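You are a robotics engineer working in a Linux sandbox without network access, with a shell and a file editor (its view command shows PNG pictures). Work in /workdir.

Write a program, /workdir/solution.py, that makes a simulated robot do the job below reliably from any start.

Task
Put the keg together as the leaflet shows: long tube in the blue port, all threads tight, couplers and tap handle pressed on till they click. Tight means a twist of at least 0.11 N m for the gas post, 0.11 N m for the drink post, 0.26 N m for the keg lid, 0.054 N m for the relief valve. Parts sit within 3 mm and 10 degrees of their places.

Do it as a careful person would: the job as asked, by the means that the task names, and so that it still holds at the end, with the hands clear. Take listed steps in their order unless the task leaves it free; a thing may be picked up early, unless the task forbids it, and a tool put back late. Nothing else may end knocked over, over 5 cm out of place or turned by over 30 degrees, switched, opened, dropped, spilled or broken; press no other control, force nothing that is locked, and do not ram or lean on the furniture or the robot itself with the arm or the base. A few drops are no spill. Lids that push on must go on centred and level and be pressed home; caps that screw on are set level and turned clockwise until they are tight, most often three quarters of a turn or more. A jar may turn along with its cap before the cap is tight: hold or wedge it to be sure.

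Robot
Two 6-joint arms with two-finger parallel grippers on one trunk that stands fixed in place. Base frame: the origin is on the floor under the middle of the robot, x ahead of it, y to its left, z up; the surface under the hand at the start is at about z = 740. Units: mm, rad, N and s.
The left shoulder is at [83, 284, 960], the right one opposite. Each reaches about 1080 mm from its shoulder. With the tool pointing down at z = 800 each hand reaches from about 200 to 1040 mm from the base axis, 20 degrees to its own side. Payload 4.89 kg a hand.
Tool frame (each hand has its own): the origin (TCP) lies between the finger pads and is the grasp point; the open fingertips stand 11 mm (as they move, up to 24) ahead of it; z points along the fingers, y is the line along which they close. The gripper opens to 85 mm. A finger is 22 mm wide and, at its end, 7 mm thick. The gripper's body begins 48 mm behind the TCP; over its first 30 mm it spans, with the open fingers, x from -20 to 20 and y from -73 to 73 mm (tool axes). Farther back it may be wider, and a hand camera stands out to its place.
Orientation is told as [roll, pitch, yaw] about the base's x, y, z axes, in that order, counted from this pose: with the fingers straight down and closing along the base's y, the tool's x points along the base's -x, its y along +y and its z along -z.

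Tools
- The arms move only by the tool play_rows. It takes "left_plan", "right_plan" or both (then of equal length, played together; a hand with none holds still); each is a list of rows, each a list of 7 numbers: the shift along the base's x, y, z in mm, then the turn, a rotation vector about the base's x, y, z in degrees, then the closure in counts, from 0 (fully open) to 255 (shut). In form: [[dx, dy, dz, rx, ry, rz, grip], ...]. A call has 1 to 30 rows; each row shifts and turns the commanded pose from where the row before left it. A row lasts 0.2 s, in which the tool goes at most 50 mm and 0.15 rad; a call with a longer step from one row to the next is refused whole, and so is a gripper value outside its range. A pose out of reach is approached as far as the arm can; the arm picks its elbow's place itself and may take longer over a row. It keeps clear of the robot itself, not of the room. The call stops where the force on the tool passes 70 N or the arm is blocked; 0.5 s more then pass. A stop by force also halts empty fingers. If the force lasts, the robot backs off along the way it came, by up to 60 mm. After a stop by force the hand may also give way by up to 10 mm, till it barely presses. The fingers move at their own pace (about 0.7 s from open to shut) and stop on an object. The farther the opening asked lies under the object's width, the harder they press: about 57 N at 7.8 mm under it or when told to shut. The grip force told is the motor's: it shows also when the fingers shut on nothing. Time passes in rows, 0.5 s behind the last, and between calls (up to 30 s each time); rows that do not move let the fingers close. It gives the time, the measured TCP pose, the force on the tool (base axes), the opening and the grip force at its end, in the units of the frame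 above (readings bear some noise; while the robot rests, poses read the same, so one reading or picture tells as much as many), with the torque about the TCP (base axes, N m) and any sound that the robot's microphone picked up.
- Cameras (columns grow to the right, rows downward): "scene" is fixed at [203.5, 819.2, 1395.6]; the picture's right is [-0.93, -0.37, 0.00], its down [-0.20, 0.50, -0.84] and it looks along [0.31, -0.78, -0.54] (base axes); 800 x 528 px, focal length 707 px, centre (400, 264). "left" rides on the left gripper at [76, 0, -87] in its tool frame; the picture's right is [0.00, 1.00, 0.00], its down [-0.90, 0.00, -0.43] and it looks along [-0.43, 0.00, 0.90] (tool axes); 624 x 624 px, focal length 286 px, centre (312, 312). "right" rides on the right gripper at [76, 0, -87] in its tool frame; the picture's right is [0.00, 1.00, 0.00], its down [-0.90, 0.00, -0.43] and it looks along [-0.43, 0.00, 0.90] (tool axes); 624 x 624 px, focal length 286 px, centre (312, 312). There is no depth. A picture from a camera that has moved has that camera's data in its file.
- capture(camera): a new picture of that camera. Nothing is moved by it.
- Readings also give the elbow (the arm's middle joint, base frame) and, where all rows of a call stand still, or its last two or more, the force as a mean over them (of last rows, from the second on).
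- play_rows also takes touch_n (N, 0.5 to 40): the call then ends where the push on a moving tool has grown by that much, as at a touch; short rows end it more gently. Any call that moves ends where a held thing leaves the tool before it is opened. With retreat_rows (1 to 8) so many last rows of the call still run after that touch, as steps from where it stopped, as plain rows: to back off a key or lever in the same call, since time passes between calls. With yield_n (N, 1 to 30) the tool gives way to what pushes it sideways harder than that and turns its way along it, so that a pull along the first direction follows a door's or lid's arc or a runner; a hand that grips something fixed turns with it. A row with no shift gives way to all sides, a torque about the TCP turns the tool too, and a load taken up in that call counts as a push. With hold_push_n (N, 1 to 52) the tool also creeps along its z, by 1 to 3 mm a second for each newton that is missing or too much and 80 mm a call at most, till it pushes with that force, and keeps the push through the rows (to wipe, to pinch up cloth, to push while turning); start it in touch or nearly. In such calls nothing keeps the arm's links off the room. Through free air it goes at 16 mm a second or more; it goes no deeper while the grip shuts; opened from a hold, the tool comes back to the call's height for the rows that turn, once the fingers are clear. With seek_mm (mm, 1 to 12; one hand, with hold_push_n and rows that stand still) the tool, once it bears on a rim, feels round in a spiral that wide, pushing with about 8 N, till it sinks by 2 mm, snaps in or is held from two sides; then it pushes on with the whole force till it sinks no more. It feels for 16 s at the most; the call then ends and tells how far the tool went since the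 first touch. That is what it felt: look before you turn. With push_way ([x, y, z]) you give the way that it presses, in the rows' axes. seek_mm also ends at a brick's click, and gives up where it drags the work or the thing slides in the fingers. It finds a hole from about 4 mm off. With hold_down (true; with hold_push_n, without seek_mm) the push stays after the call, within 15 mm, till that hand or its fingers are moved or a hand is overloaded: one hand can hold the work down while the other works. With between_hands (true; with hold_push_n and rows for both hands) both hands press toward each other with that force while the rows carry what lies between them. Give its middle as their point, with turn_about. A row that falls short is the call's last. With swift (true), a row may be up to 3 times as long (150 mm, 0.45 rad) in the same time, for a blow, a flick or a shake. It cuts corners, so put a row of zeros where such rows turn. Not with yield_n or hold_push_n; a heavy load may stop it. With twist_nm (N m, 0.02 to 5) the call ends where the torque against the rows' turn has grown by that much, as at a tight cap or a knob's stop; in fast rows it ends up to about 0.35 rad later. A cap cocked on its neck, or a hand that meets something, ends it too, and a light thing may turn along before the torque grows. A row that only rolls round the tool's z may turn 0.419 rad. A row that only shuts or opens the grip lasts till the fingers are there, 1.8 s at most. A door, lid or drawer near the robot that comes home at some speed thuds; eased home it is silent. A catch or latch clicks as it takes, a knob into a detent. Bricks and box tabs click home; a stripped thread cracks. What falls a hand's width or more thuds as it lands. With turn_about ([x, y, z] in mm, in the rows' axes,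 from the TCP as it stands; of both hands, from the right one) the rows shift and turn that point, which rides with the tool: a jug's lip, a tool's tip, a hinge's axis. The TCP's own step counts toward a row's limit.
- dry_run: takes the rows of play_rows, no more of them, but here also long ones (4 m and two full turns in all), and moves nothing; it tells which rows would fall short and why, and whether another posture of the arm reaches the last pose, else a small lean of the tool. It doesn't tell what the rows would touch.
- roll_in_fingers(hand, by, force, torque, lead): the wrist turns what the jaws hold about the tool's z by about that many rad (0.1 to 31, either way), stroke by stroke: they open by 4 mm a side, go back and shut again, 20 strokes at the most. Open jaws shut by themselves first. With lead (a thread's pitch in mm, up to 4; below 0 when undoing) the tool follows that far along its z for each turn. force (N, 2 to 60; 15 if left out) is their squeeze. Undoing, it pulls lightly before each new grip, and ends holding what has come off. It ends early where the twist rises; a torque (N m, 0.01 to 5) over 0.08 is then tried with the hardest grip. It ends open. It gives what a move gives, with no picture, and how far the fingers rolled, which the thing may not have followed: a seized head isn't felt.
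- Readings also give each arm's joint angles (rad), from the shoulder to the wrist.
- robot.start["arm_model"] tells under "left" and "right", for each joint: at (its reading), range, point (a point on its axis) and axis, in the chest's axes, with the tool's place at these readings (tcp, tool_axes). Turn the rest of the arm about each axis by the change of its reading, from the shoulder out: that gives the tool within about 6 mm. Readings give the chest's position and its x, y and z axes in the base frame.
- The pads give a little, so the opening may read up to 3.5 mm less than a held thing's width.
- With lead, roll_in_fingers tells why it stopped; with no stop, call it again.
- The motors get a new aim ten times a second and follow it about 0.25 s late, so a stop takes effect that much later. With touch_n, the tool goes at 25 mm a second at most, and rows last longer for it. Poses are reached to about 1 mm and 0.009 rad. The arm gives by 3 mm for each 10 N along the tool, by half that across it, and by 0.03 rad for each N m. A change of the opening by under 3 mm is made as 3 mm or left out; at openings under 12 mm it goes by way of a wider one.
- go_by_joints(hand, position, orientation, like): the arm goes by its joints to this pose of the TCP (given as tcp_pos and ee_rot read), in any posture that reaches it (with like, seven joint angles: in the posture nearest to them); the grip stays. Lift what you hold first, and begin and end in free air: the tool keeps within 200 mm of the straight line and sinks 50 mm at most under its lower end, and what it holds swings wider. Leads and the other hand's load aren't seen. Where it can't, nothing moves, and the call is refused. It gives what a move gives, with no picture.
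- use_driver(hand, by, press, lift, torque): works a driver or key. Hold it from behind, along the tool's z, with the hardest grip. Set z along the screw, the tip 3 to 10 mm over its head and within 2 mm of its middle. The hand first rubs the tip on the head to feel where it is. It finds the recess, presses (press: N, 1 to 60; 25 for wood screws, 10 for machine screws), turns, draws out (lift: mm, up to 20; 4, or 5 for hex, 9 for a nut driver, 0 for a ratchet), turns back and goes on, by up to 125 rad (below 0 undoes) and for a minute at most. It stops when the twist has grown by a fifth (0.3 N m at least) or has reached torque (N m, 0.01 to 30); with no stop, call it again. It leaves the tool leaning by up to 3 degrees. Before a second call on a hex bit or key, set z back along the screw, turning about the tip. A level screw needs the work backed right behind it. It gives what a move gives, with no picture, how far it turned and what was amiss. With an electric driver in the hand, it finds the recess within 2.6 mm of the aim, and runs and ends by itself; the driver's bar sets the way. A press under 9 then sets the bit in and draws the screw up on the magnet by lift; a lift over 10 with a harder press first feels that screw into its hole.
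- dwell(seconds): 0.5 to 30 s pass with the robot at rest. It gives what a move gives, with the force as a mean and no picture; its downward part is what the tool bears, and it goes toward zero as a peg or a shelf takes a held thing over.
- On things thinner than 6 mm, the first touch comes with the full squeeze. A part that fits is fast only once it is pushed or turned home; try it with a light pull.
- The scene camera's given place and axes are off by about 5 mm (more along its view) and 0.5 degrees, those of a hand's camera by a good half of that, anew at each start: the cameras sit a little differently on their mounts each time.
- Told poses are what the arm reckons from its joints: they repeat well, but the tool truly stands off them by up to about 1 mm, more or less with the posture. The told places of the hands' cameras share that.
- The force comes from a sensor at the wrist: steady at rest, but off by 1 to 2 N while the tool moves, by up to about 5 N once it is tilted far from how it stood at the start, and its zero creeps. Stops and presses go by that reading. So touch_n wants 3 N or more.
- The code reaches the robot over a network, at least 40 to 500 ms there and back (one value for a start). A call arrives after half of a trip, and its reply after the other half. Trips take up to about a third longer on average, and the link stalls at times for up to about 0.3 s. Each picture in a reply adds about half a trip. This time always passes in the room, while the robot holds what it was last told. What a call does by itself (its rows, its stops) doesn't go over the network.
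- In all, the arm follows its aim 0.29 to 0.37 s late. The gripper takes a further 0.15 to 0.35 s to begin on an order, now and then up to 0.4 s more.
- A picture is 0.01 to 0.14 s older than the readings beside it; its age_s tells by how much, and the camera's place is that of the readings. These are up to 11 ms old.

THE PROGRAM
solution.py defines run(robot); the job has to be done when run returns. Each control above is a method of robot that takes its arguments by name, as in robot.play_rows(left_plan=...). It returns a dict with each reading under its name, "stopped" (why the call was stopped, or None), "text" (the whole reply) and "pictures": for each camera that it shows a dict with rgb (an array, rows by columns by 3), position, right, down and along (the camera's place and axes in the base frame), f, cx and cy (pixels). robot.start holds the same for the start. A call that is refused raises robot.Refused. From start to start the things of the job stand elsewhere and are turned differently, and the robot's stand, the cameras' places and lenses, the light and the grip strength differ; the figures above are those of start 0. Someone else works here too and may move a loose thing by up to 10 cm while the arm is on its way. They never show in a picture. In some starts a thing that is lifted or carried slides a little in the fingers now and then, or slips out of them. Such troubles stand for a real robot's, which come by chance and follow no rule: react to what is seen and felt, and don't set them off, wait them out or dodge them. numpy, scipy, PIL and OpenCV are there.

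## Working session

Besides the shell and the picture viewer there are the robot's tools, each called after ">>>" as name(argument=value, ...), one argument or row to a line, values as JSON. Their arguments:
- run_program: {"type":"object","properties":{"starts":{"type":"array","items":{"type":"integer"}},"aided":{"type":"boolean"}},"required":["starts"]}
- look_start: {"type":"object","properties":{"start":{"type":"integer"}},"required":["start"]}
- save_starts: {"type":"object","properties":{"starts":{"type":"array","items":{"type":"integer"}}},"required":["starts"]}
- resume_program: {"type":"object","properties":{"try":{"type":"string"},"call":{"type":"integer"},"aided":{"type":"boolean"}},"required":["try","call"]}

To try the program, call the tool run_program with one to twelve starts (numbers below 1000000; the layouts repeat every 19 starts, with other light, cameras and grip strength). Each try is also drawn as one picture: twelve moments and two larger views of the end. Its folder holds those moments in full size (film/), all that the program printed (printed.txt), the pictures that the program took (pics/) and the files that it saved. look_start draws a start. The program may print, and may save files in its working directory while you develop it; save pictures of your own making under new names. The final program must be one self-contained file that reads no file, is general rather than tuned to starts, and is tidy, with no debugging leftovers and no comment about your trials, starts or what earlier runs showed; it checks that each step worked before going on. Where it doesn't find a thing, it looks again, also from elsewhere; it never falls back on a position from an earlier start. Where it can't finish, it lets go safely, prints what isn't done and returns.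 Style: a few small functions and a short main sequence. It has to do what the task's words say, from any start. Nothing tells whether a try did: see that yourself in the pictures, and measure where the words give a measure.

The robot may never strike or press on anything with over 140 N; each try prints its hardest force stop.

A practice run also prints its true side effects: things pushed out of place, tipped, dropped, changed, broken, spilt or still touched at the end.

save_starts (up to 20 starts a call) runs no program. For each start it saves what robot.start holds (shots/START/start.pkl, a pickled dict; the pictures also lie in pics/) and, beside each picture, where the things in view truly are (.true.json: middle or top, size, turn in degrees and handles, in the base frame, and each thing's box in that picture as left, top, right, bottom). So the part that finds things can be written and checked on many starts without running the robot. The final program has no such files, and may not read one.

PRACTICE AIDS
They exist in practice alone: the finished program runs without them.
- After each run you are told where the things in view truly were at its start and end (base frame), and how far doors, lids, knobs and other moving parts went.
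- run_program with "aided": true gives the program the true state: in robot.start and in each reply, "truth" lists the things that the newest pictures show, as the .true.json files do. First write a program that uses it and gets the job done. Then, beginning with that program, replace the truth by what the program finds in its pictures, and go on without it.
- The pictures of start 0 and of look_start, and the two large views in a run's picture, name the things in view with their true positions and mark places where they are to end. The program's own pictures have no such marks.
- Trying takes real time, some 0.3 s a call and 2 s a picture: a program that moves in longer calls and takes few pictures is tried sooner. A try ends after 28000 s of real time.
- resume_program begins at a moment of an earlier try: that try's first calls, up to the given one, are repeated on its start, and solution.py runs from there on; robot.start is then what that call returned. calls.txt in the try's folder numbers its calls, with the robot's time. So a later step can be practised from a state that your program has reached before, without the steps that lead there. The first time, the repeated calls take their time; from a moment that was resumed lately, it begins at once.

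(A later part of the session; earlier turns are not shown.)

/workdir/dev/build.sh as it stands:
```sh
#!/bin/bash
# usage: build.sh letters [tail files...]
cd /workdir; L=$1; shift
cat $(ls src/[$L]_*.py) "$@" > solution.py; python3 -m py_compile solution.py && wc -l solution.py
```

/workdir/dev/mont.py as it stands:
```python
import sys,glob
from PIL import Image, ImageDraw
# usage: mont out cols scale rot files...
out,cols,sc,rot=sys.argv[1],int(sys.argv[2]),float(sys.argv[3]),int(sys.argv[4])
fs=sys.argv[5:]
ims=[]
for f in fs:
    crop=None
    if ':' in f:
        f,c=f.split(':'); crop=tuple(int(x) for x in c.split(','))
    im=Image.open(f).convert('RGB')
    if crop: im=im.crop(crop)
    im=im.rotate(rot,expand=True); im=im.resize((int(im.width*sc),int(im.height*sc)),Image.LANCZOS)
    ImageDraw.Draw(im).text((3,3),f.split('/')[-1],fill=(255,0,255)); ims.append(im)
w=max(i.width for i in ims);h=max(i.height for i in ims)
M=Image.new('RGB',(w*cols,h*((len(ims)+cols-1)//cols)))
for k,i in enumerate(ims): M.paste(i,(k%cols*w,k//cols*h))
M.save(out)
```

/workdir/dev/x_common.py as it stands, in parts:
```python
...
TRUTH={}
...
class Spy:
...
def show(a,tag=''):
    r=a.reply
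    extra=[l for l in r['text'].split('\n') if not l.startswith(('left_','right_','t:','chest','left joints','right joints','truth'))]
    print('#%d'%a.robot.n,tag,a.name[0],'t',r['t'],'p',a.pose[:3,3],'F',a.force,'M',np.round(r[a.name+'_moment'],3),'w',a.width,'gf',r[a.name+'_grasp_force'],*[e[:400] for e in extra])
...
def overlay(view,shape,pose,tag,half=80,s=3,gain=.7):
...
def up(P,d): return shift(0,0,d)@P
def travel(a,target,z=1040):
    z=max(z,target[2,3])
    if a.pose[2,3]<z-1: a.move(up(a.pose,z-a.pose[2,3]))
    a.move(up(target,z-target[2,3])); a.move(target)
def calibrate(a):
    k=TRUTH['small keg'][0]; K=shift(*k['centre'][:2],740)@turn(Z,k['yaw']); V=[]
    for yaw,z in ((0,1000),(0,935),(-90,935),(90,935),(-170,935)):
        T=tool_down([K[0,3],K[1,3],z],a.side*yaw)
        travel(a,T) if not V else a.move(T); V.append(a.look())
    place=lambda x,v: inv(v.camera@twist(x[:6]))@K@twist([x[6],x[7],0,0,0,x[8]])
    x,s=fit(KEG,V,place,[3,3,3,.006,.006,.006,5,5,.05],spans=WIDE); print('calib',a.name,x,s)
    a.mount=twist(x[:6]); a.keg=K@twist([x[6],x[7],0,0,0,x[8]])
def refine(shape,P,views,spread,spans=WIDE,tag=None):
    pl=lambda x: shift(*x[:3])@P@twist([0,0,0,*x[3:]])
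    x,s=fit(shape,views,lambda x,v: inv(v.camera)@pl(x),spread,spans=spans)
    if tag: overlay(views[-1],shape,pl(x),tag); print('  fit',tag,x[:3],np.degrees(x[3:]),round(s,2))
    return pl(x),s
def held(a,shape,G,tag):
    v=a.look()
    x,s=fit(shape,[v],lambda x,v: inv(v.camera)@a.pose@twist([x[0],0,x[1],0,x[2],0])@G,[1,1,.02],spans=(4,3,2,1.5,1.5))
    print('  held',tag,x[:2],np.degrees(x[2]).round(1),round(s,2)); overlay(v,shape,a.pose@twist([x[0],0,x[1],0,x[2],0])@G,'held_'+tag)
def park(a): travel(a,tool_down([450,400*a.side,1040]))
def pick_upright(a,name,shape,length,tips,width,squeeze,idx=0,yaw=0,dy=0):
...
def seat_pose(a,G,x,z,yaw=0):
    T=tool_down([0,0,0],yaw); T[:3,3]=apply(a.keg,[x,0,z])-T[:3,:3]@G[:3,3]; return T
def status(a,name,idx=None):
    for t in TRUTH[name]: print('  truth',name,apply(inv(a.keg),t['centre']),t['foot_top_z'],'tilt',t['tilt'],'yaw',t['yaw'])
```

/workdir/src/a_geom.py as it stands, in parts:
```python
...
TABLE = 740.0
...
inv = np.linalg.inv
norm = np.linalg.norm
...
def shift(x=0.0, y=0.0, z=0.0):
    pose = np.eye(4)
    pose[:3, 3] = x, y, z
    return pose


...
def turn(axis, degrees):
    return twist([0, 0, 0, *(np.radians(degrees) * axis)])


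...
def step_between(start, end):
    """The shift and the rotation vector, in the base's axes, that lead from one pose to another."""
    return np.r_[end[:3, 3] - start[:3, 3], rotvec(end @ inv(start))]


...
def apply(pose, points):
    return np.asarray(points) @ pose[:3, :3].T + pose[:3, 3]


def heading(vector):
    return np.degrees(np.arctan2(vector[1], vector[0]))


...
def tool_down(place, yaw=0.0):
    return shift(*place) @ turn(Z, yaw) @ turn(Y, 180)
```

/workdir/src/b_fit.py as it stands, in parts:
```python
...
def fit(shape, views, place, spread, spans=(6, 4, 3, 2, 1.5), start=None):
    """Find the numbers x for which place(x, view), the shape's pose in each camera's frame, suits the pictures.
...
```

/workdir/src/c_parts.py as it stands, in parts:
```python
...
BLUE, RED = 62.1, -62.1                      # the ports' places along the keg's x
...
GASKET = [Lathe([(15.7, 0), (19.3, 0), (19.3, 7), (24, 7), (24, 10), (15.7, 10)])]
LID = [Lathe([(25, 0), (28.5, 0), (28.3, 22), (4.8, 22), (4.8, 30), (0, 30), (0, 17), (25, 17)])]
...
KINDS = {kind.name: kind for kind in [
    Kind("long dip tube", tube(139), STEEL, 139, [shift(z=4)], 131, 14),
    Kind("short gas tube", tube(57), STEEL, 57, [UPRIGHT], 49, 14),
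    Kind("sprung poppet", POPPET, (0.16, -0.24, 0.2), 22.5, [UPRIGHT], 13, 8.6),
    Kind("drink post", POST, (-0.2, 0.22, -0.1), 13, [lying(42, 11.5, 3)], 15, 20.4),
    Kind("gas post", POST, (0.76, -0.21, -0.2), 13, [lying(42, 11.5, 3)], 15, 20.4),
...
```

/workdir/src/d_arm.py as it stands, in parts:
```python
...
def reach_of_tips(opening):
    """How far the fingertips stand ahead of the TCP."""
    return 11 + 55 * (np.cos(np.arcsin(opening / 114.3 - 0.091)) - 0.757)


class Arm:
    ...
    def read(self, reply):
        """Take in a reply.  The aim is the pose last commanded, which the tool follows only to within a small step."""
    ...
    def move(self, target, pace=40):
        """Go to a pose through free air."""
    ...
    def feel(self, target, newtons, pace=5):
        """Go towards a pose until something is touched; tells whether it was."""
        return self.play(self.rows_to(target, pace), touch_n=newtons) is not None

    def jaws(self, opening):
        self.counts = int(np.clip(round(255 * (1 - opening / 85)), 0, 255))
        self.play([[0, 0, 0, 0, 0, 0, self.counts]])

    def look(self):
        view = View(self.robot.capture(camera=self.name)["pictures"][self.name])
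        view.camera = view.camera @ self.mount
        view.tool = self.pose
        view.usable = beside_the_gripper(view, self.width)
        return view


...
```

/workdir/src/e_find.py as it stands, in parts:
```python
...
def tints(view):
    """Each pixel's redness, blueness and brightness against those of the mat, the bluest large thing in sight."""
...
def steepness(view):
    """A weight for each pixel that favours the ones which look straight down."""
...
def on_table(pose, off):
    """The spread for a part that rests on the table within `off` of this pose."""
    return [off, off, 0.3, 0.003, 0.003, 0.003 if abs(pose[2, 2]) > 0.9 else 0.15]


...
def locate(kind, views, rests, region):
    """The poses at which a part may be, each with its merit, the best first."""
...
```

View /workdir/view/a.png

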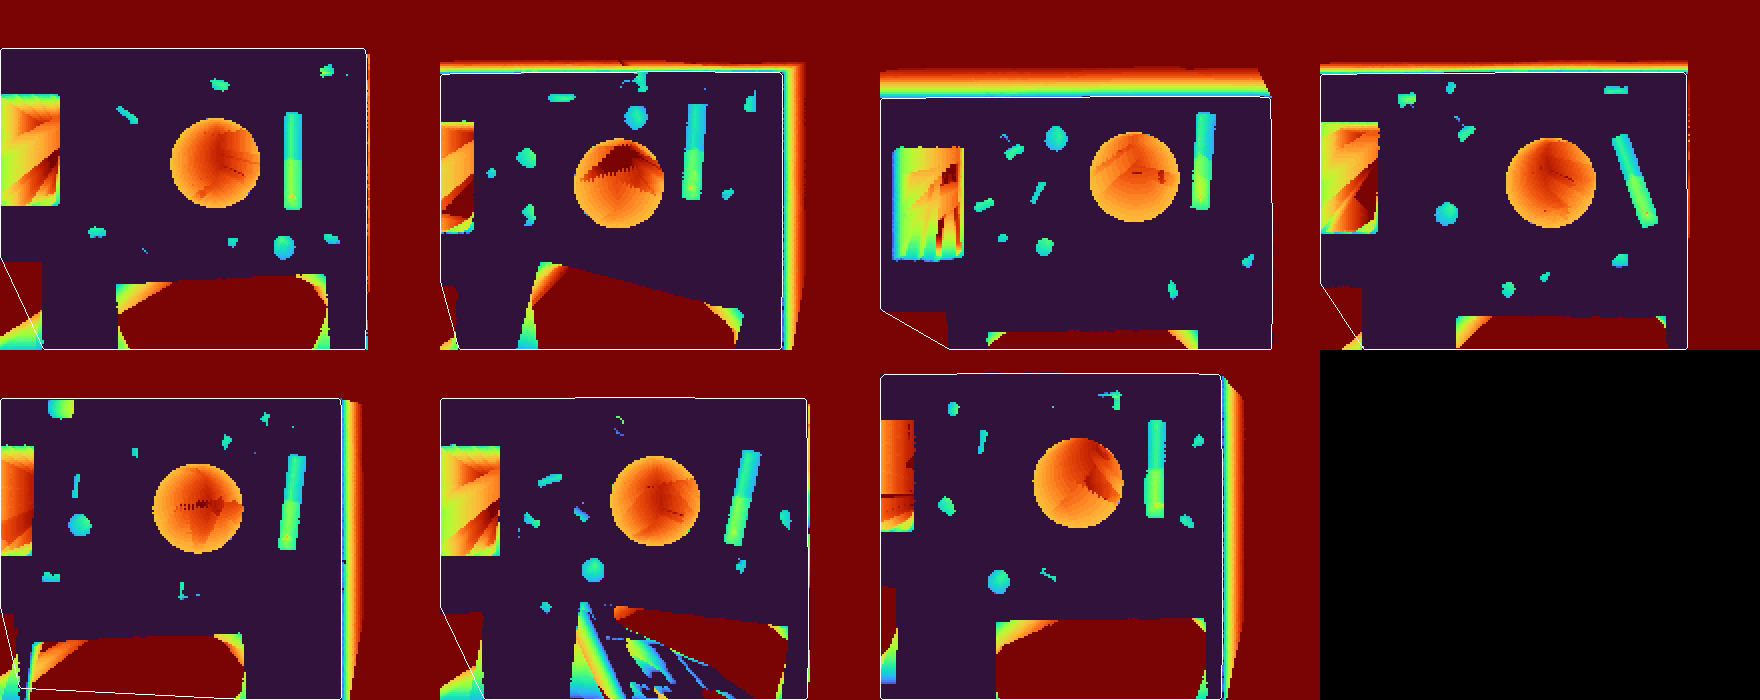

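```bash
cd /workdir && sed -n 138,150p runs/010_start0/calls.txt | cut -c1-150; cat > dev/x2.py <<'EOF'
def prep(v):
    v.tints=tints(v); v.weight=steepness(v); return v
def around(c,r):
    m=np.zeros(SIZE,bool); i,j=(np.array(c[:2])-CORNER).astype(int); m[max(i-r,0):i+r,max(j-r,0):j+r]=1; return m
LOW={'drink post':(12,27),'gas post':(12,27),'relief valve':(8,20),'gas coupler':(15,31),'tap coupler':(15,31),'tap handle':(13,17)}
def pick_lying(a,name,flip=None):
    k=KINDS[name]; c=TRUTH[name][0]['centre']; edge,w=LOW[name]
    a.jaws(w+14); V=[]
    travel(a,tool_down([c[0]+40,c[1],1000])); V.append(prep(a.look()))
    a.move(tool_down([c[0]+60,c[1]+a.side*40,990])); V.append(prep(a.look()))
    s,P=locate(k,V,k.rests,around(c,25))[0]; print(name,'located',s,P[:3,3],P[:3,2])
    def T(P,flip):
        h=heading(P[:3,2])+180*flip
        p=apply(P,[0,0,edge-11]); return tool_down([p[0],p[1],TABLE+1.5+reach_of_tips(w)],h)
    if flip is None:
        flip=int((T(P,0)[:2,0]@(P[:2,3]-a.keg[:2,3]))<0)
    travel(a,up(T(P,flip),110),1000); V=[a.look()]; a.move(up(T(P,flip),35)); V.append(a.look())
    P,s=refine(k.shape,P,V,on_table(P,3),(6,4,3,2,1.5,1.5)); overlay(V[-1],k.shape,P,name); print('  refined',s,P[:3,3],P[:3,2],'flip',flip)
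    a.move(up(T(P,flip),35)); print('  touch',a.feel(T(P,flip),6)); a.jaws(w-7); show(a,'grip '+name)
    G=inv(a.pose)@P; G[1,3]=0
    a.move(up(a.pose,40),pace=20); show(a,'lifted'); G=held2(a,k.shape,G,name)
    return G
def held2(a,shape,G,tag):
    v=a.look(); mid=G[:3,3]
    pl=lambda x: shift(x[0],0,x[1])@shift(*mid)@turn(Y,x[2])@shift(*-mid)@G@turn(Z,x[3])
    x,s=fit(shape,[v],lambda x,v: inv(v.camera)@a.pose@pl(x),[1,1,1.5,3],spans=(4,3,2,1.5,1.5))
    print('  held',tag,x,round(s,2)); overlay(v,shape,a.pose@pl(x),'held_'+tag); return pl(x)
def top_grip(k,flip=0): return inv(tool_down([0,0,k.tips+reach_of_tips(k.girth)],180*flip))
def hand_over(a,b,k,G,spot):
    # part axis 45 deg up toward b; a's z points down toward b
    axis=np.array([0,b.side,1])/2**.5; za=np.array([0,b.side,-1])/2**.5
    xa=axis*np.sign(G[0,2]); A=np.eye(4); A[:3,:3]=np.c_[xa,np.cross(za,xa),za]; A[:3,3]=spot
    b.jaws(k.girth+12); park(b)
    a.move(up(a.pose,1040-a.pose[2,3])); a.move(A); G=held2(a,k.shape,G,k.name); P=a.pose@G
    if len(k.shape)==1:
        y=np.cross(P[:3,2],a.pose[:3,1]); y/=norm(y); P[:3,1]=y; P[:3,0]=np.cross(y,P[:3,2])
    flip=min((0,1),key=lambda f:(P@inv(top_grip(k,f)))[0,0]); GB=top_grip(k,flip)
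    b.move(P@inv(GB)@shift(0,0,-140)); V=[]
    for d in (k.length-k.tips+60,k.length-k.tips+6):
        b.move(P@inv(GB)@shift(0,0,-d)); V.append(b.look())
    Q,s=refine(k.shape,P,V,[1.5,1.5,1.5,.01,.01,.01],(6,4,3,2,1.5,1.5)); overlay(V[-1],k.shape,Q,'offer'); overlay(V[0],k.shape,Q,'offer')
    print('  offered',step_between(P,Q)*[1,1,1,57,57,57],s)
    b.move(Q@inv(GB)@shift(0,0,-d)); print('  touch',b.feel(Q@inv(GB),5)); b.jaws(k.girth-6); show(b,'taken'); robot_=a.robot.capture(camera='scene')
    a.read(b.reply); show(a,'giver'); a.jaws(a.width+14); b.read(a.reply); GB=inv(b.pose)@Q; GB[1,3]=0; a.move(a.pose@shift(0,0,-70)); 
    GB=held2(b,k.shape,GB,k.name); park(a); return GB
def setup(robot):
    robot=Spy(robot)
    print([k for k in robot.start if k in('arm_model','chest position')])
    L,R=Arm(robot,'left'),Arm(robot,'right')
    return robot,L,R
def run(robot):
    robot,L,R=setup(robot)
    for a in (L,R): a.jaws(85); park(a)
    for a in (L,R): calibrate(a); park(a)
    def arm_for(name,idx=0): return (L,R) if TRUTH[name][idx]['centre'][1]>L.keg[1,3] else (R,L)
    def lying_part(name,x,mouth,spin=None):
        k=KINDS[name]; a,b=arm_for(name); G=pick_lying(a,name)
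        G=hand_over(a,b,k,G,[L.keg[0,3],L.keg[1,3],1050])
        P=b.keg@shift(x,0,mouth)@turn(Z,spin) if spin is not None else b.keg@shift(x,0,mouth)@turn(Z,-heading((inv(b.keg)@tool_down([0,0,0])@G)[:3,0])*-1)
        travel(b,up(P@inv(G),4),1090 if 'handle' in name else 1060); G=held2(b,k.shape,G,name); b.move(up(P@inv(G),4))
        b.feel(up(P@inv(G),-50),5); show(b,'down'); print('  foot',apply(inv(b.keg),(b.pose@G)[:3,3])); b.look(); status(b,name)
        return b,G
    def screw(a,name,x,torque,lead):
        k=KINDS[name]; a.jaws(k.girth+8); a.move(tool_down([*apply(a.keg,[x,0,0])[:2],a.pose[2,3]])); a.look(); status(a,name)
        for i in range(3):
            a.read(robot.roll_in_fingers(hand=a.name,by=20,force=25,torque=torque,lead=lead)); show(a,'roll'); a.look(); status(a,name); status(a,'small keg')
            if 'twist' in a.reply['text']: break
        a.counts=int(255*(1-a.width/85)); a.move(up(a.pose,60)); a.look(); park(a)
    for name,x in (('drink post',BLUE),('gas post',RED)):
        b,G=lying_part(name,x,171); screw(b,name,x,.17,2)
    name='neck gasket'; a,b=arm_for(name); G=pick_upright(a,name,GASKET,10,5,47,4)
    travel(a,seat_pose(a,G,0,153),1060); held(a,GASKET,G,name)
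    a.feel(seat_pose(a,G,0,137),5); show(a,'down'); print('  foot',apply(inv(a.keg),(a.pose@G)[:3,3])); a.jaws(58); a.move(up(a.pose,50)); a.look(); status(a,name); park(a)
    name='keg lid'; a,b=arm_for(name); G=pick_upright(a,name,LID,30,10,57,5)
    travel(a,seat_pose(a,G,0,156)); held(a,LID,G,name)
    a.feel(seat_pose(a,G,0,125),5); show(a,'down'); print('  foot',apply(inv(a.keg),(a.pose@G)[:3,3])); screw(a,name,0,.33,3)
    b,G=lying_part('relief valve',0,170); screw(b,'relief valve',0,.085,1.5)
    for name,x,mouth,spin in (('gas coupler',RED,173,90),('tap coupler',BLUE,173,-90),('tap handle',BLUE,212,None)):
        b,G=lying_part(name,x,mouth,spin); b.jaws(0); show(b,'hard')
        b.feel(up(b.pose,-25),40,pace=1); show(b,'press'); b.look(); status(b,name)
        b.jaws(KINDS[name].girth+12); b.move(up(b.pose,50)); b.look(); status(b,name); park(b)
EOF
dev/build.sh a-e dev/x_common.py dev/x2.py
```

```text
138 210.6 s play_rows
139 210.8 s capture
140 212.3 s play_rows
141 213.6 s play_rows
142 213.8 s capture
143 215.1 s play_rows
144 217.8 s play_rows
145 218.9 s play_rows
146 220.5 s play_rows
147 223.3 s play_rows
148 224.4 s play_rows
149 226.3 s play_rows
150 227.4 s play_rows
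696 solution.py
```

```bash
cd /workdir && sed -i "s/    for a in (L,R): a.jaws(85); park(a)/    for a in (L,R): a.jaws(85); park(a); a.look()\n    robot.capture(camera='scene')/" dev/x2.py && dev/build.sh a-e dev/x_common.py dev/x2.py
```

```text
697 solution.py
```

>>> resume_program(
  try="010_start0",
  call=144,
  aided=true,
)

```text
start 0: the program ran to its end; ended at 1298 s after 491 calls; force stops 0; side effects: none; picture: runs/011_start0/film.png
truly, at the start (base frame, mm): small keg middle [465.0, -10.0, 813.0], turned -91.0 degrees; short gas tube middle [553.0, -145.0, 769.0], turned -102.0 degrees; sprung poppet middle [289.0, 254.0, 753.0], turned 114.0 degrees; long dip tube middle [533.0, 144.0, 813.0], turned -90.0 degrees; sprung poppet middle [496.0, 195.0, 753.0], turned -81.0 degrees; neck gasket middle [631.0, 125.0, 745.0], turned 166.0 degrees; gas post middle [284.0, 204.0, 751.0], turned -68.0 degrees; gas coupler middle [605.0, -243.0, 753.0], turned 17.0 degrees; drink post middle [614.0, 227.0, 751.0], turned 78.0 degrees; tap coupler middle [321.0, -13.0, 750.0], turned -40.0 degrees; keg lid middle [615.0, -141.0, 755.0], turned 115.0 degrees; relief valve middle [621.0, 27.0, 750.0], turned 78.0 degrees; tap handle middle [368.0, -185.0, 750.0], turned 147.0 degrees; end panel middle [500.0, -336.0, 844.0], turned -90.0 degrees; end panel middle [500.0, -372.0, 844.0], turned -90.0 degrees; short divider middle [378.0, -336.0, 771.0], turned -90.0 degrees
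truly, at the end (base frame, mm): small keg middle [465.0, -10.0, 813.0], turned -91.0 degrees; neck gasket middle [631.0, 125.0, 745.0], turned 165.0 degrees; gas post middle [467.0, 52.0, 890.0], turned 103.0 degrees; gas coupler middle [474.0, 51.0, 920.0], turned -92.0 degrees; drink post middle [464.0, -72.0, 890.0], turned 95.0 degrees; tap coupler middle [447.0, -73.0, 925.0], turned -89.0 degrees; keg lid middle [465.0, -10.0, 889.0], turned 115.0 degrees; relief valve middle [465.0, -10.0, 908.0], turned 72.0 degrees; tap handle middle [465.0, -72.0, 968.0], turned -118.0 degrees; end panel middle [500.0, -372.0, 844.0], turned -90.0 degrees; end panel middle [500.0, -336.0, 844.0], turned -90.0 degrees; side slat middle [440.0, -408.0, 771.0], turned 0.0 degrees; side slat middle [440.0, -444.0, 771.0], turned 0.0 degrees; short divider middle [378.0, -372.0, 771.0], turned -90.0 degrees; short divider middle [378.0, -336.0, 771.0], turned -90.0 degrees; grooved rack middle [440.0, -390.0, 751.0], turned -90.0 degrees
165.6 p [ 465.5  -11.8 1050.8] F [-2.3 -6.3 -0.7] M [ 0.32 -0.18 -0.1 ] w 29.9 gf 33.5
  held tap coupler [ 1.    0.26 -0.26  1.37] 0.3
  held tap coupler [-0.41  0.24 -0.76  1.15] 0.29
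#417 down l t 1190.2 p [465.5 -72.9 956.3] F [ 0.1 -1.   0.4] M [ 0.14  0.02 -0.01] w 26.0 gf 31.2 stopped in row 3 (left hand): the force on the tool changed by as much as was asked; the commanded pose now lies on the row's line, as far along as the tool got
  foot [ 62.68  -0.05 172.76]
  truth tap coupler [ 63.97 -16.15 199.  ] [911.0, 968.0] tilt 1 yaw -88.0
#419 hard l t 1192.3 p [465.6 -72.9 956. ] F [-0.5 -1.1 -0.7] M [ 0.13 -0.08  0.  ] w 26.0 gf 55.4
#420 press l t 1198.4 p [465.1 -72.8 942.2] F [-4.4  4.1 27. ] M [0.29 0.07 0.02] w 25.7 gf 54.9
  truth tap coupler [ 62.99 -17.17 185.  ] [897.0, 953.0] tilt 1 yaw -88.0
  truth tap coupler [ 62.99 -17.17 185.  ] [897.0, 953.0] tilt 0 yaw -88.0
tap handle located 0.17415874297103887 [ 349.88 -204.12  748.62] [0.67 0.74 0.05]
  refined 0.34231006634273287 [ 350.03 -203.63  748.78] [0.67 0.74 0.05] flip 0
  touch False
#443 grip tap handle r t 1230.5 p [ 351.6 -201.7  765.5] F [-0.5 -0.1  0.4] M [-0.02 -0.05 -0.02] w 17.7 gf 42.5
#444 lifted r t 1231.8 p [ 351.5 -201.7  805.6] F [-0.1  0.  -0.8] M [-0.02 -0.01 -0.04] w 17.7 gf 42.2
  held tap handle [-0.28 -0.26  1.22 -0.  ] 0.27
  held tap handle [ 0.39 -0.34 -0.32 -0.  ] 0.34
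  offered [-1.2   1.9   0.79  0.53  0.05 -0.04] 0.41376192177395255
  touch False
#465 taken l t 1260.2 p [ 464.3   37.6 1077.9] F [ 0.3 -2.1  1.5] M [ 0.36  0.   -0.11] w 21.6 gf 27.0
#466 giver r t 1260.2 p [ 465.6  -10.4 1050.3] F [-1.6 -1.3 -0.6] M [ 0.07 -0.11 -0.16] w 17.7 gf 42.5
  held tap handle [-0.27  0.15  0.38  0.  ] 0.43
  held tap handle [ 0.45 -0.54  0.21 -0.  ] 0.41
#480 down l t 1280.7 p [464.1 -72.8 999. ] F [ 0.2 -0.8  1.7] M [ 0.1   0.04 -0.01] w 21.6 gf 27.7 stopped in row 5 (left hand): the force on the tool changed by as much as was asked; the commanded pose now lies on the row's line, as far along as the tool got
  foot [ 62.06   0.14 205.33]
  truth tap handle [ 62.63   0.82 229.  ] [943.0, 995.0] tilt 1 yaw -118.0
#482 hard l t 1282.2 p [464.1 -72.8 999.1] F [ 0.6 -0.8  0.4] M [ 0.09  0.12 -0.01] w 21.6 gf 54.9
#483 press l t 1288.1 p [464.5 -73.9 984.9] F [-1.4 -1.2 21.2] M [ 0.09 -0.04  0.  ] w 21.2 gf 53.2 heard: snap
  truth tap handle [ 63.63   0.84 228.  ] [941.0, 994.0] tilt 1 yaw -118.0
  truth tap handle [ 61.63   0.8  228.  ] [942.0, 994.0] tilt 0 yaw -118.0
```

```bash
cd /workdir && cut -c1-200 runs/011_start0/printed.txt | sed 's/stopped in row.*/TOUCH/' | head -128; python3 dev/mont.py view/a.png 9 0.44 0 runs/011_start0/o*.jpg
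```

```text
['chest position', 'arm_model']
calib left [ 0.19  1.36 -2.24 -0.   -0.   -0.    0.36  0.46 -0.  ] 0.522146222656986
calib right [-2.03 -1.11 -0.71 -0.01 -0.   -0.    0.   -0.13 -0.  ] 0.49175343729842036
drink post located 0.08988070993132168 [605.68 207.49 751.5 ] [ 0.31  0.95 -0.05]
  refined 0.3534851150238598 [606.17 207.44 751.54] [ 0.31  0.95 -0.05] flip 1
  touch False
#75 grip drink post l t 339.9 p [606.5 209.3 764.7] F [ 0.2 -1.2  0. ] M [0.19 0.02 0.01] w 26.9 gf 33.6
#76 lifted l t 341.2 p [606.5 209.3 804.7] F [ 0.2 -1.1 -1.1] M [ 0.15  0.04 -0.01] w 26.9 gf 33.6
  held drink post [-0.6   1.    0.69  0.  ] 0.4
  held drink post [-0.32  0.89  0.17  0.  ] 0.31
  offered [ 0.16  1.33  2.85  0.72 -0.01 -0.01] 0.39793688336814564
  touch False
#94 taken r t 370.6 p [ 465.8  -47.2 1066.3] F [-1.1 -2.9 -0.5] M [ 0.17 -0.08 -0.08] w 21.9 gf 44.1
#95 giver l t 370.6 p [ 465.4  -10.  1050.2] F [ 0.5 -0.7  1.5] M [ 0.3   0.02 -0.14] w 26.4 gf 34.1
  held drink post [-0.2  -0.2  -0.08  0.  ] 0.3
  held drink post [-0.33 -0.15  0.34  0.  ] 0.28
#106 down r t 390.8 p [463.5 -72.7 911.8] F [-0.2 -3.4  2.3] M [-0.05 -0.03  0.  ] w 21.9 gf 44.9 TOUCH
  foot [ 62.71   0.47 132.64]
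  truth drink post [ 62.01   0.43 154.  ] [873.0, 915.0] tilt 0 yaw 90.0
  truth drink post [ 62.01   0.43 154.  ] [873.0, 915.0] tilt 0 yaw 90.0
#110 roll r t 460.2 p [464.1 -72.9 908.4] F [ 0.1 -0.5  0.4] M [0.04 0.03 0.  ] w 32.8 gf 0.2 fingers rolled: 17.802 strokes: 7
  truth drink post [ 63.01   0.45 150.  ] [869.0, 911.0] tilt 0 yaw 150.0
  truth small keg [ 1.    0.15 73.  ] [740.0, 887.0] tilt 0 yaw -91.0
#112 roll r t 484.5 p [464.  -73.4 908.3] F [-0.1 -0.3  0.3] M [ 0.02  0.01 -0.01] w 32.8 gf 0.0 fingers rolled: 0.663 strokes: 2 stopped: the twist at the wrist rose to the torque asked for
  truth drink post [ 63.01   0.45 150.  ] [869.0, 911.0] tilt 0 yaw 95.0
  truth small keg [ 1.    0.15 73.  ] [740.0, 887.0] tilt 0 yaw -91.0
gas post located 0.11009217521743905 [276.9  223.5  751.48] [ 0.31 -0.95 -0.05]
  refined 0.365707830465211 [277.35 222.02 751.55] [ 0.31 -0.95 -0.05] flip 0
  touch False
#139 grip gas post l t 519.5 p [277.6 220.9 765.5] F [-2.1  0.3  7.8] M [ 0.05  0.11 -0.03] w 26.4 gf 33.9
#140 lifted l t 521.0 p [277.4 220.8 805.2] F [ 0.4 -1.1 -0.2] M [ 0.17  0.06 -0.01] w 26.4 gf 33.3
  held gas post [-0.49 -0.33 -1.47  0.  ] 0.42
  held gas post [0.26 0.5  0.27 0.  ] 0.38
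  offered [-0.97  0.49  1.09  0.64 -0.19 -0.2 ] 0.40098301334673264
  touch False
#156 taken r t 543.3 p [ 464.4  -48.5 1066.6] F [-1.5 -2.3  0.1] M [ 0.08 -0.1  -0.12] w 21.9 gf 44.4
#157 giver l t 543.3 p [ 465.5  -10.2 1050.2] F [-0.1 -0.3  0.9] M [ 0.19 -0.06 -0.06] w 26.4 gf 33.7
  held gas post [-0.16 -0.32 -1.69 -0.  ] 0.28
  held gas post [-0.39 -0.4  -0.18 -0.  ] 0.29
#167 down r t 560.8 p [467.   52.4 921.7] F [0.1 0.  1.8] M [ 0.02 -0.05  0.  ] w 21.9 gf 44.6 TOUCH
  foot [-62.53   0.09 143.47]
  truth gas post [-63.05   1.8  162.  ] [880.0, 924.0] tilt 2 yaw 90.0
  truth gas post [-61.01  -0.15 154.  ] [873.0, 915.0] tilt 0 yaw 94.0
#173 roll r t 632.1 p [466.8  52.  921.1] F [-0.1  0.1  0.6] M [-0.05 -0.01 -0.01] w 25.7 gf 0.1 fingers rolled: 17.628 strokes: 7
  truth gas post [-62.03   0.83 150.  ] [869.0, 911.0] tilt 0 yaw 165.0
  truth small keg [-0.    0.13 73.  ] [740.0, 887.0] tilt 0 yaw -91.0
#175 roll r t 658.6 p [466.   51.7 921.1] F [-0.6 -0.2  0.6] M [ 0.01 -0.08 -0.02] w 26.0 gf 0.1 fingers rolled: 1.676 strokes: 3 stopped: the twist at the wrist rose to the torque asked for
  truth gas post [-62.01  -0.17 150.  ] [869.0, 911.0] tilt 0 yaw 103.0
  truth small keg [-0.    0.13 73.  ] [740.0, 887.0] tilt 0 yaw -91.0
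  fit neck gasket [-0.37  0.14 -0.12] [-0. -0.  0.] 0.61
#190 grip neck gasket l t 679.0 p [630.8 125.6 766.5] F [ 0.4 -1.6  0.5] M [0.22 0.05 0.  ] w 43.2 gf 0.6
  G [ 0.11  0.   26.62]
#191 lifted l t 680.5 p [630.8 125.8 806.1] F [ 0.1 -2.   0. ] M [ 0.28  0.03 -0.02] w 43.2 gf 0.1
  held neck gasket [-0.07 -0.11] -0.1 0.17
  held neck gasket [ 0.24 -0.5 ] -0.8 0.19
#197 down l t 688.8 p [465.9 -10.3 908.4] F [ 0.  -1.5  1. ] M [ 0.18 -0.01  0.  ] w 43.2 gf 0.2 TOUCH
  foot [ -0.07   0.28 141.78]
  truth neck gasket [-138.71  162.76    5.  ] [740.0, 750.0] tilt 0 yaw 165.0
  fit keg lid [-0.14  0.39 -0.34] [-0.    0.01  0.  ] 0.41
#215 grip keg lid r t 713.7 p [ 615.1 -140.8  769.9] F [0.2 0.6 2.9] M [-0.16  0.01  0.  ] w 56.8 gf 28.3
  G [ 0.36  0.   30.24]
#216 lifted r t 715.2 p [ 615.1 -140.9  809.7] F [ 0.   0.3 -1.1] M [-0.07 -0.02 -0.03] w 56.8 gf 27.5
  held keg lid [ 0.2  -0.03] 0.1 0.25
  held keg lid [-0.14  0.37] 0.2 0.3
#222 down r t 723.0 p [465.6 -10.6 912.6] F [ 0.1  0.5 -1.8] M [-0.08 -0.03 -0.02] w 56.8 gf 27.3 TOUCH
  foot [  0.71   0.5  142.36]
  truth keg lid [ -0.     0.13 158.  ] [883.0, 913.0] tilt 0 yaw 115.0
#225 roll r t 795.2 p [465.4 -10.8 904.7] F [-0.4  0.3  0.7] M [-0.09 -0.05 -0.03] w 71.2 gf 0.1 fingers rolled: 17.802 strokes: 7
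  truth keg lid [ -0.     0.13 149.  ] [874.0, 904.0] tilt 0 yaw 176.0
  truth small keg [-0.    0.13 73.  ] [740.0, 887.0] tilt 0 yaw -91.0
#227 roll r t 820.3 p [465.2 -10.6 905.1] F [-0.2  0.4  0.2] M [-0.09 -0.03 -0.03] w 71.2 gf 0.1 fingers rolled: 0.663 strokes: 2 stopped: the twist at the wrist rose to the torque asked for
  truth keg lid [ -0.     0.13 149.  ] [874.0, 904.0] tilt 0 yaw 117.0
  truth small keg [-0.    0.13 73.  ] [740.0, 887.0] tilt 0 yaw -91.0
relief valve located 0.19113178705021927 [617.27  14.84 749.99] [ 0.31  0.95 -0.  ]
  refined 0.35793596274567463 [617.83  15.06 749.97] [ 0.31  0.95 -0.  ] flip 1
  touch False
#253 grip relief valve l t 857.1 p [617.   12.3 765.8] F [ 0.4 -1.3  0.9] M [ 0.17  0.08 -0.02] w 20.1 gf 34.3
#254 lifted l t 858.6 p [616.8  12.7 805.9] F [ 0.  -1.1 -0.1] M [ 0.16  0.01 -0.01] w 20.1 gf 33.5
  held relief valve [ 0.44  0.34 -1.77  0.  ] 0.31
  held relief valve [ 0.07  0.29 -0.67  0.  ] 0.27
  offered [ 0.1   1.86  0.93 -0.56 -0.01 -0.01] 0.434292001216172
  touch False
#275 taken r t 890.3 p [ 465.3  -47.4 1065. ] F [-0.7 -4.2 -0.1] M [ 0.09 -0.12 -0.15] w 20.1 gf 32.8
#276 giver l t 890.3 p [ 465.3   -9.  1050.2] F [0.2 1.3 2.4] M [ 0.23  0.06 -0.21] w 20.1 gf 33.9
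  held relief valve [0.33 0.57 0.12 0.  ] 0.25
  held relief valve [-0.12 -0.06  0.14  0.  ] 0.3
#288 down r t 910.5 p [464.8 -10.4 932.1] F [ 1.1 -2.2  0.6] M [-0.08 -0.1  -0.03] w 20.1 gf 32.9 TOUCH
  foot [  0.58  -0.14 157.88]
  truth relief valve [ -0.     0.13 174.  ] [901.0, 927.0] tilt 0 yaw 90.0
  truth relief valve [ -0.02   1.13 172.  ] [900.0, 925.0] tilt 0 yaw 90.0
#292 roll r t 981.1 p [464.9 -10.8 930.2] F [-0.4  0.3  0.2] M [-0.08 -0.04 -0.03] w 29.2 gf 0.1 fingers rolled: 17.802 strokes: 7
  truth relief valve [ -0.     0.13 168.  ] [896.0, 921.0] tilt 0 yaw 151.0
  truth small keg [-0.    0.13 73.  ] [740.0, 887.0] tilt 0 yaw -91.0
#294 roll r t 1006.9 p [464.7 -10.3 930. ] F [0.4 0.1 0.3] M [-0.05  0.06 -0.01] w 29.2 gf 0.1 fingers rolled: 1.379 strokes: 3 stopped: the twist at the wrist rose to the torque asked for
  truth relief valve [ -0.     0.13 168.  ] [895.0, 920.0] tilt 0 yaw 72.0
  truth small keg [-0.    0.13 73.  ] [740.0, 887.0] tilt 0 yaw -91.0
gas coupler located 0.10433737060032666 [ 599.73 -263.9   756.39] [-0.1   0.99 -0.07]
  refined 0.24413914182719013 [ 598.67 -263.93  756.44] [-0.1   0.99 -0.07] flip 0
  touch False
#317 grip gas coupler r t 1042.4 p [ 598.1 -260.5  765.6] F [-0.5 -0.5  3.3] M [ 0.03 -0.02 -0.02] w 29.9 gf 33.5 the right forearm leant on something, up to 14 N
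#320 lifted r t 1046.0 p [ 598.1 -260.4  805. ] F [-0.4 -0.1 -0.6] M [-0.01 -0.05 -0.03] w 29.9 gf 33.3
  held gas coupler [ 0.28  0.43  0.11 -0.63] 0.25
  held gas coupler [ 0.36  0.49 -0.6  -0.97] 0.26
  offered [-0.67 -0.03  0.84 -0.62 -0.5   0.48] 0.4655690544876605
  touch False
#339 taken l t 1071.5 p [ 464.7   28.2 1069.6] F [ 1.1 -0.6  2.4] M [ 0.49  0.11 -0.3 ] w 26.0 gf 33.5
#340 giver r t 1071.5 p [ 465.8  -10.4 1050.4] F [-1.8 -1.9 -0.5] M [ 0.   -0.19 -0.02] w 29.9 gf 32.5
  held gas coupler [-0.26  0.07 -0.25  0.7 ] 0.33
  held gas coupler [-0.29 -0.62 -0.57 -4.57] 0.43
#355 down l t 1093.4 p [467.5  52.  955.6] F [ 0.3 -1.1 -0.8] M [ 0.16  0.04 -0.02] w 26.0 gf 33.1 TOUCH
  foot [-62.36   0.23 171.64]
  truth gas coupler [-62.55   8.28 192.  ] [909.0, 955.0] tilt 2 yaw -92.0
#357 hard l t 1095.4 p [467.4  52.  955.8] F [ 0.3 -1.3 -0.9] M [ 0.18  0.03 -0.02] w 26.0 gf 54.6
#358 press l t 1101.2 p [467.3  51.8 942.8] F [-4.7  2.4 28.6] M [ 0.34  0.2  -0.01] w 26.0 gf 55.5
  truth gas coupler [-61.55   8.3  179.  ] [896.0, 942.0] tilt 2 yaw -92.0
  truth gas coupler [-61.53   7.3  180.  ] [898.0, 942.0] tilt 0 yaw -92.0
tap coupler located 0.13429488459245653 [313.15  18.54 756.38] [-0.31 -0.95 -0.07]
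  refined 0.3858429268847396 [312.98  18.52 756.41] [-0.31 -0.95 -0.07] flip 1
  touch False
#383 grip tap coupler r t 1139.9 p [312.8  14.9 764.6] F [-0.3  0.   0.4] M [-0.03 -0.07 -0.02] w 29.9 gf 33.3
#384 lifted r t 1141.2 p [312.6  14.6 804.1] F [-0.6  0.3 -1. ] M [-0.06 -0.08 -0.03] w 29.9 gf 33.1
  held tap coupler [ 0.1  -0.58  1.41 -0.86] 0.31
  held tap coupler [ 1.47 -1.01  2.05  1.93] 0.18
  offered [-0.83  0.73 -0.69 -0.18  0.08 -0.17] 0.25579186681547583
  touch False
#400 taken l t 1165.6 p [ 466.3   25.8 1073.6] F [0.9 3.2 1.9] M [ 0.29  0.04 -0.17] w 26.4 gf 32.7
#401 giver r t 1165.6 p [ 465.5  -11.8 1050.8] F [-2.3 -6.3 -0.7] M [ 0.32 -0.18 -0.1 ] w 29.9 gf 33.5
  held tap coupler [ 1.    0.26 -0.26  1.37] 0.3
```

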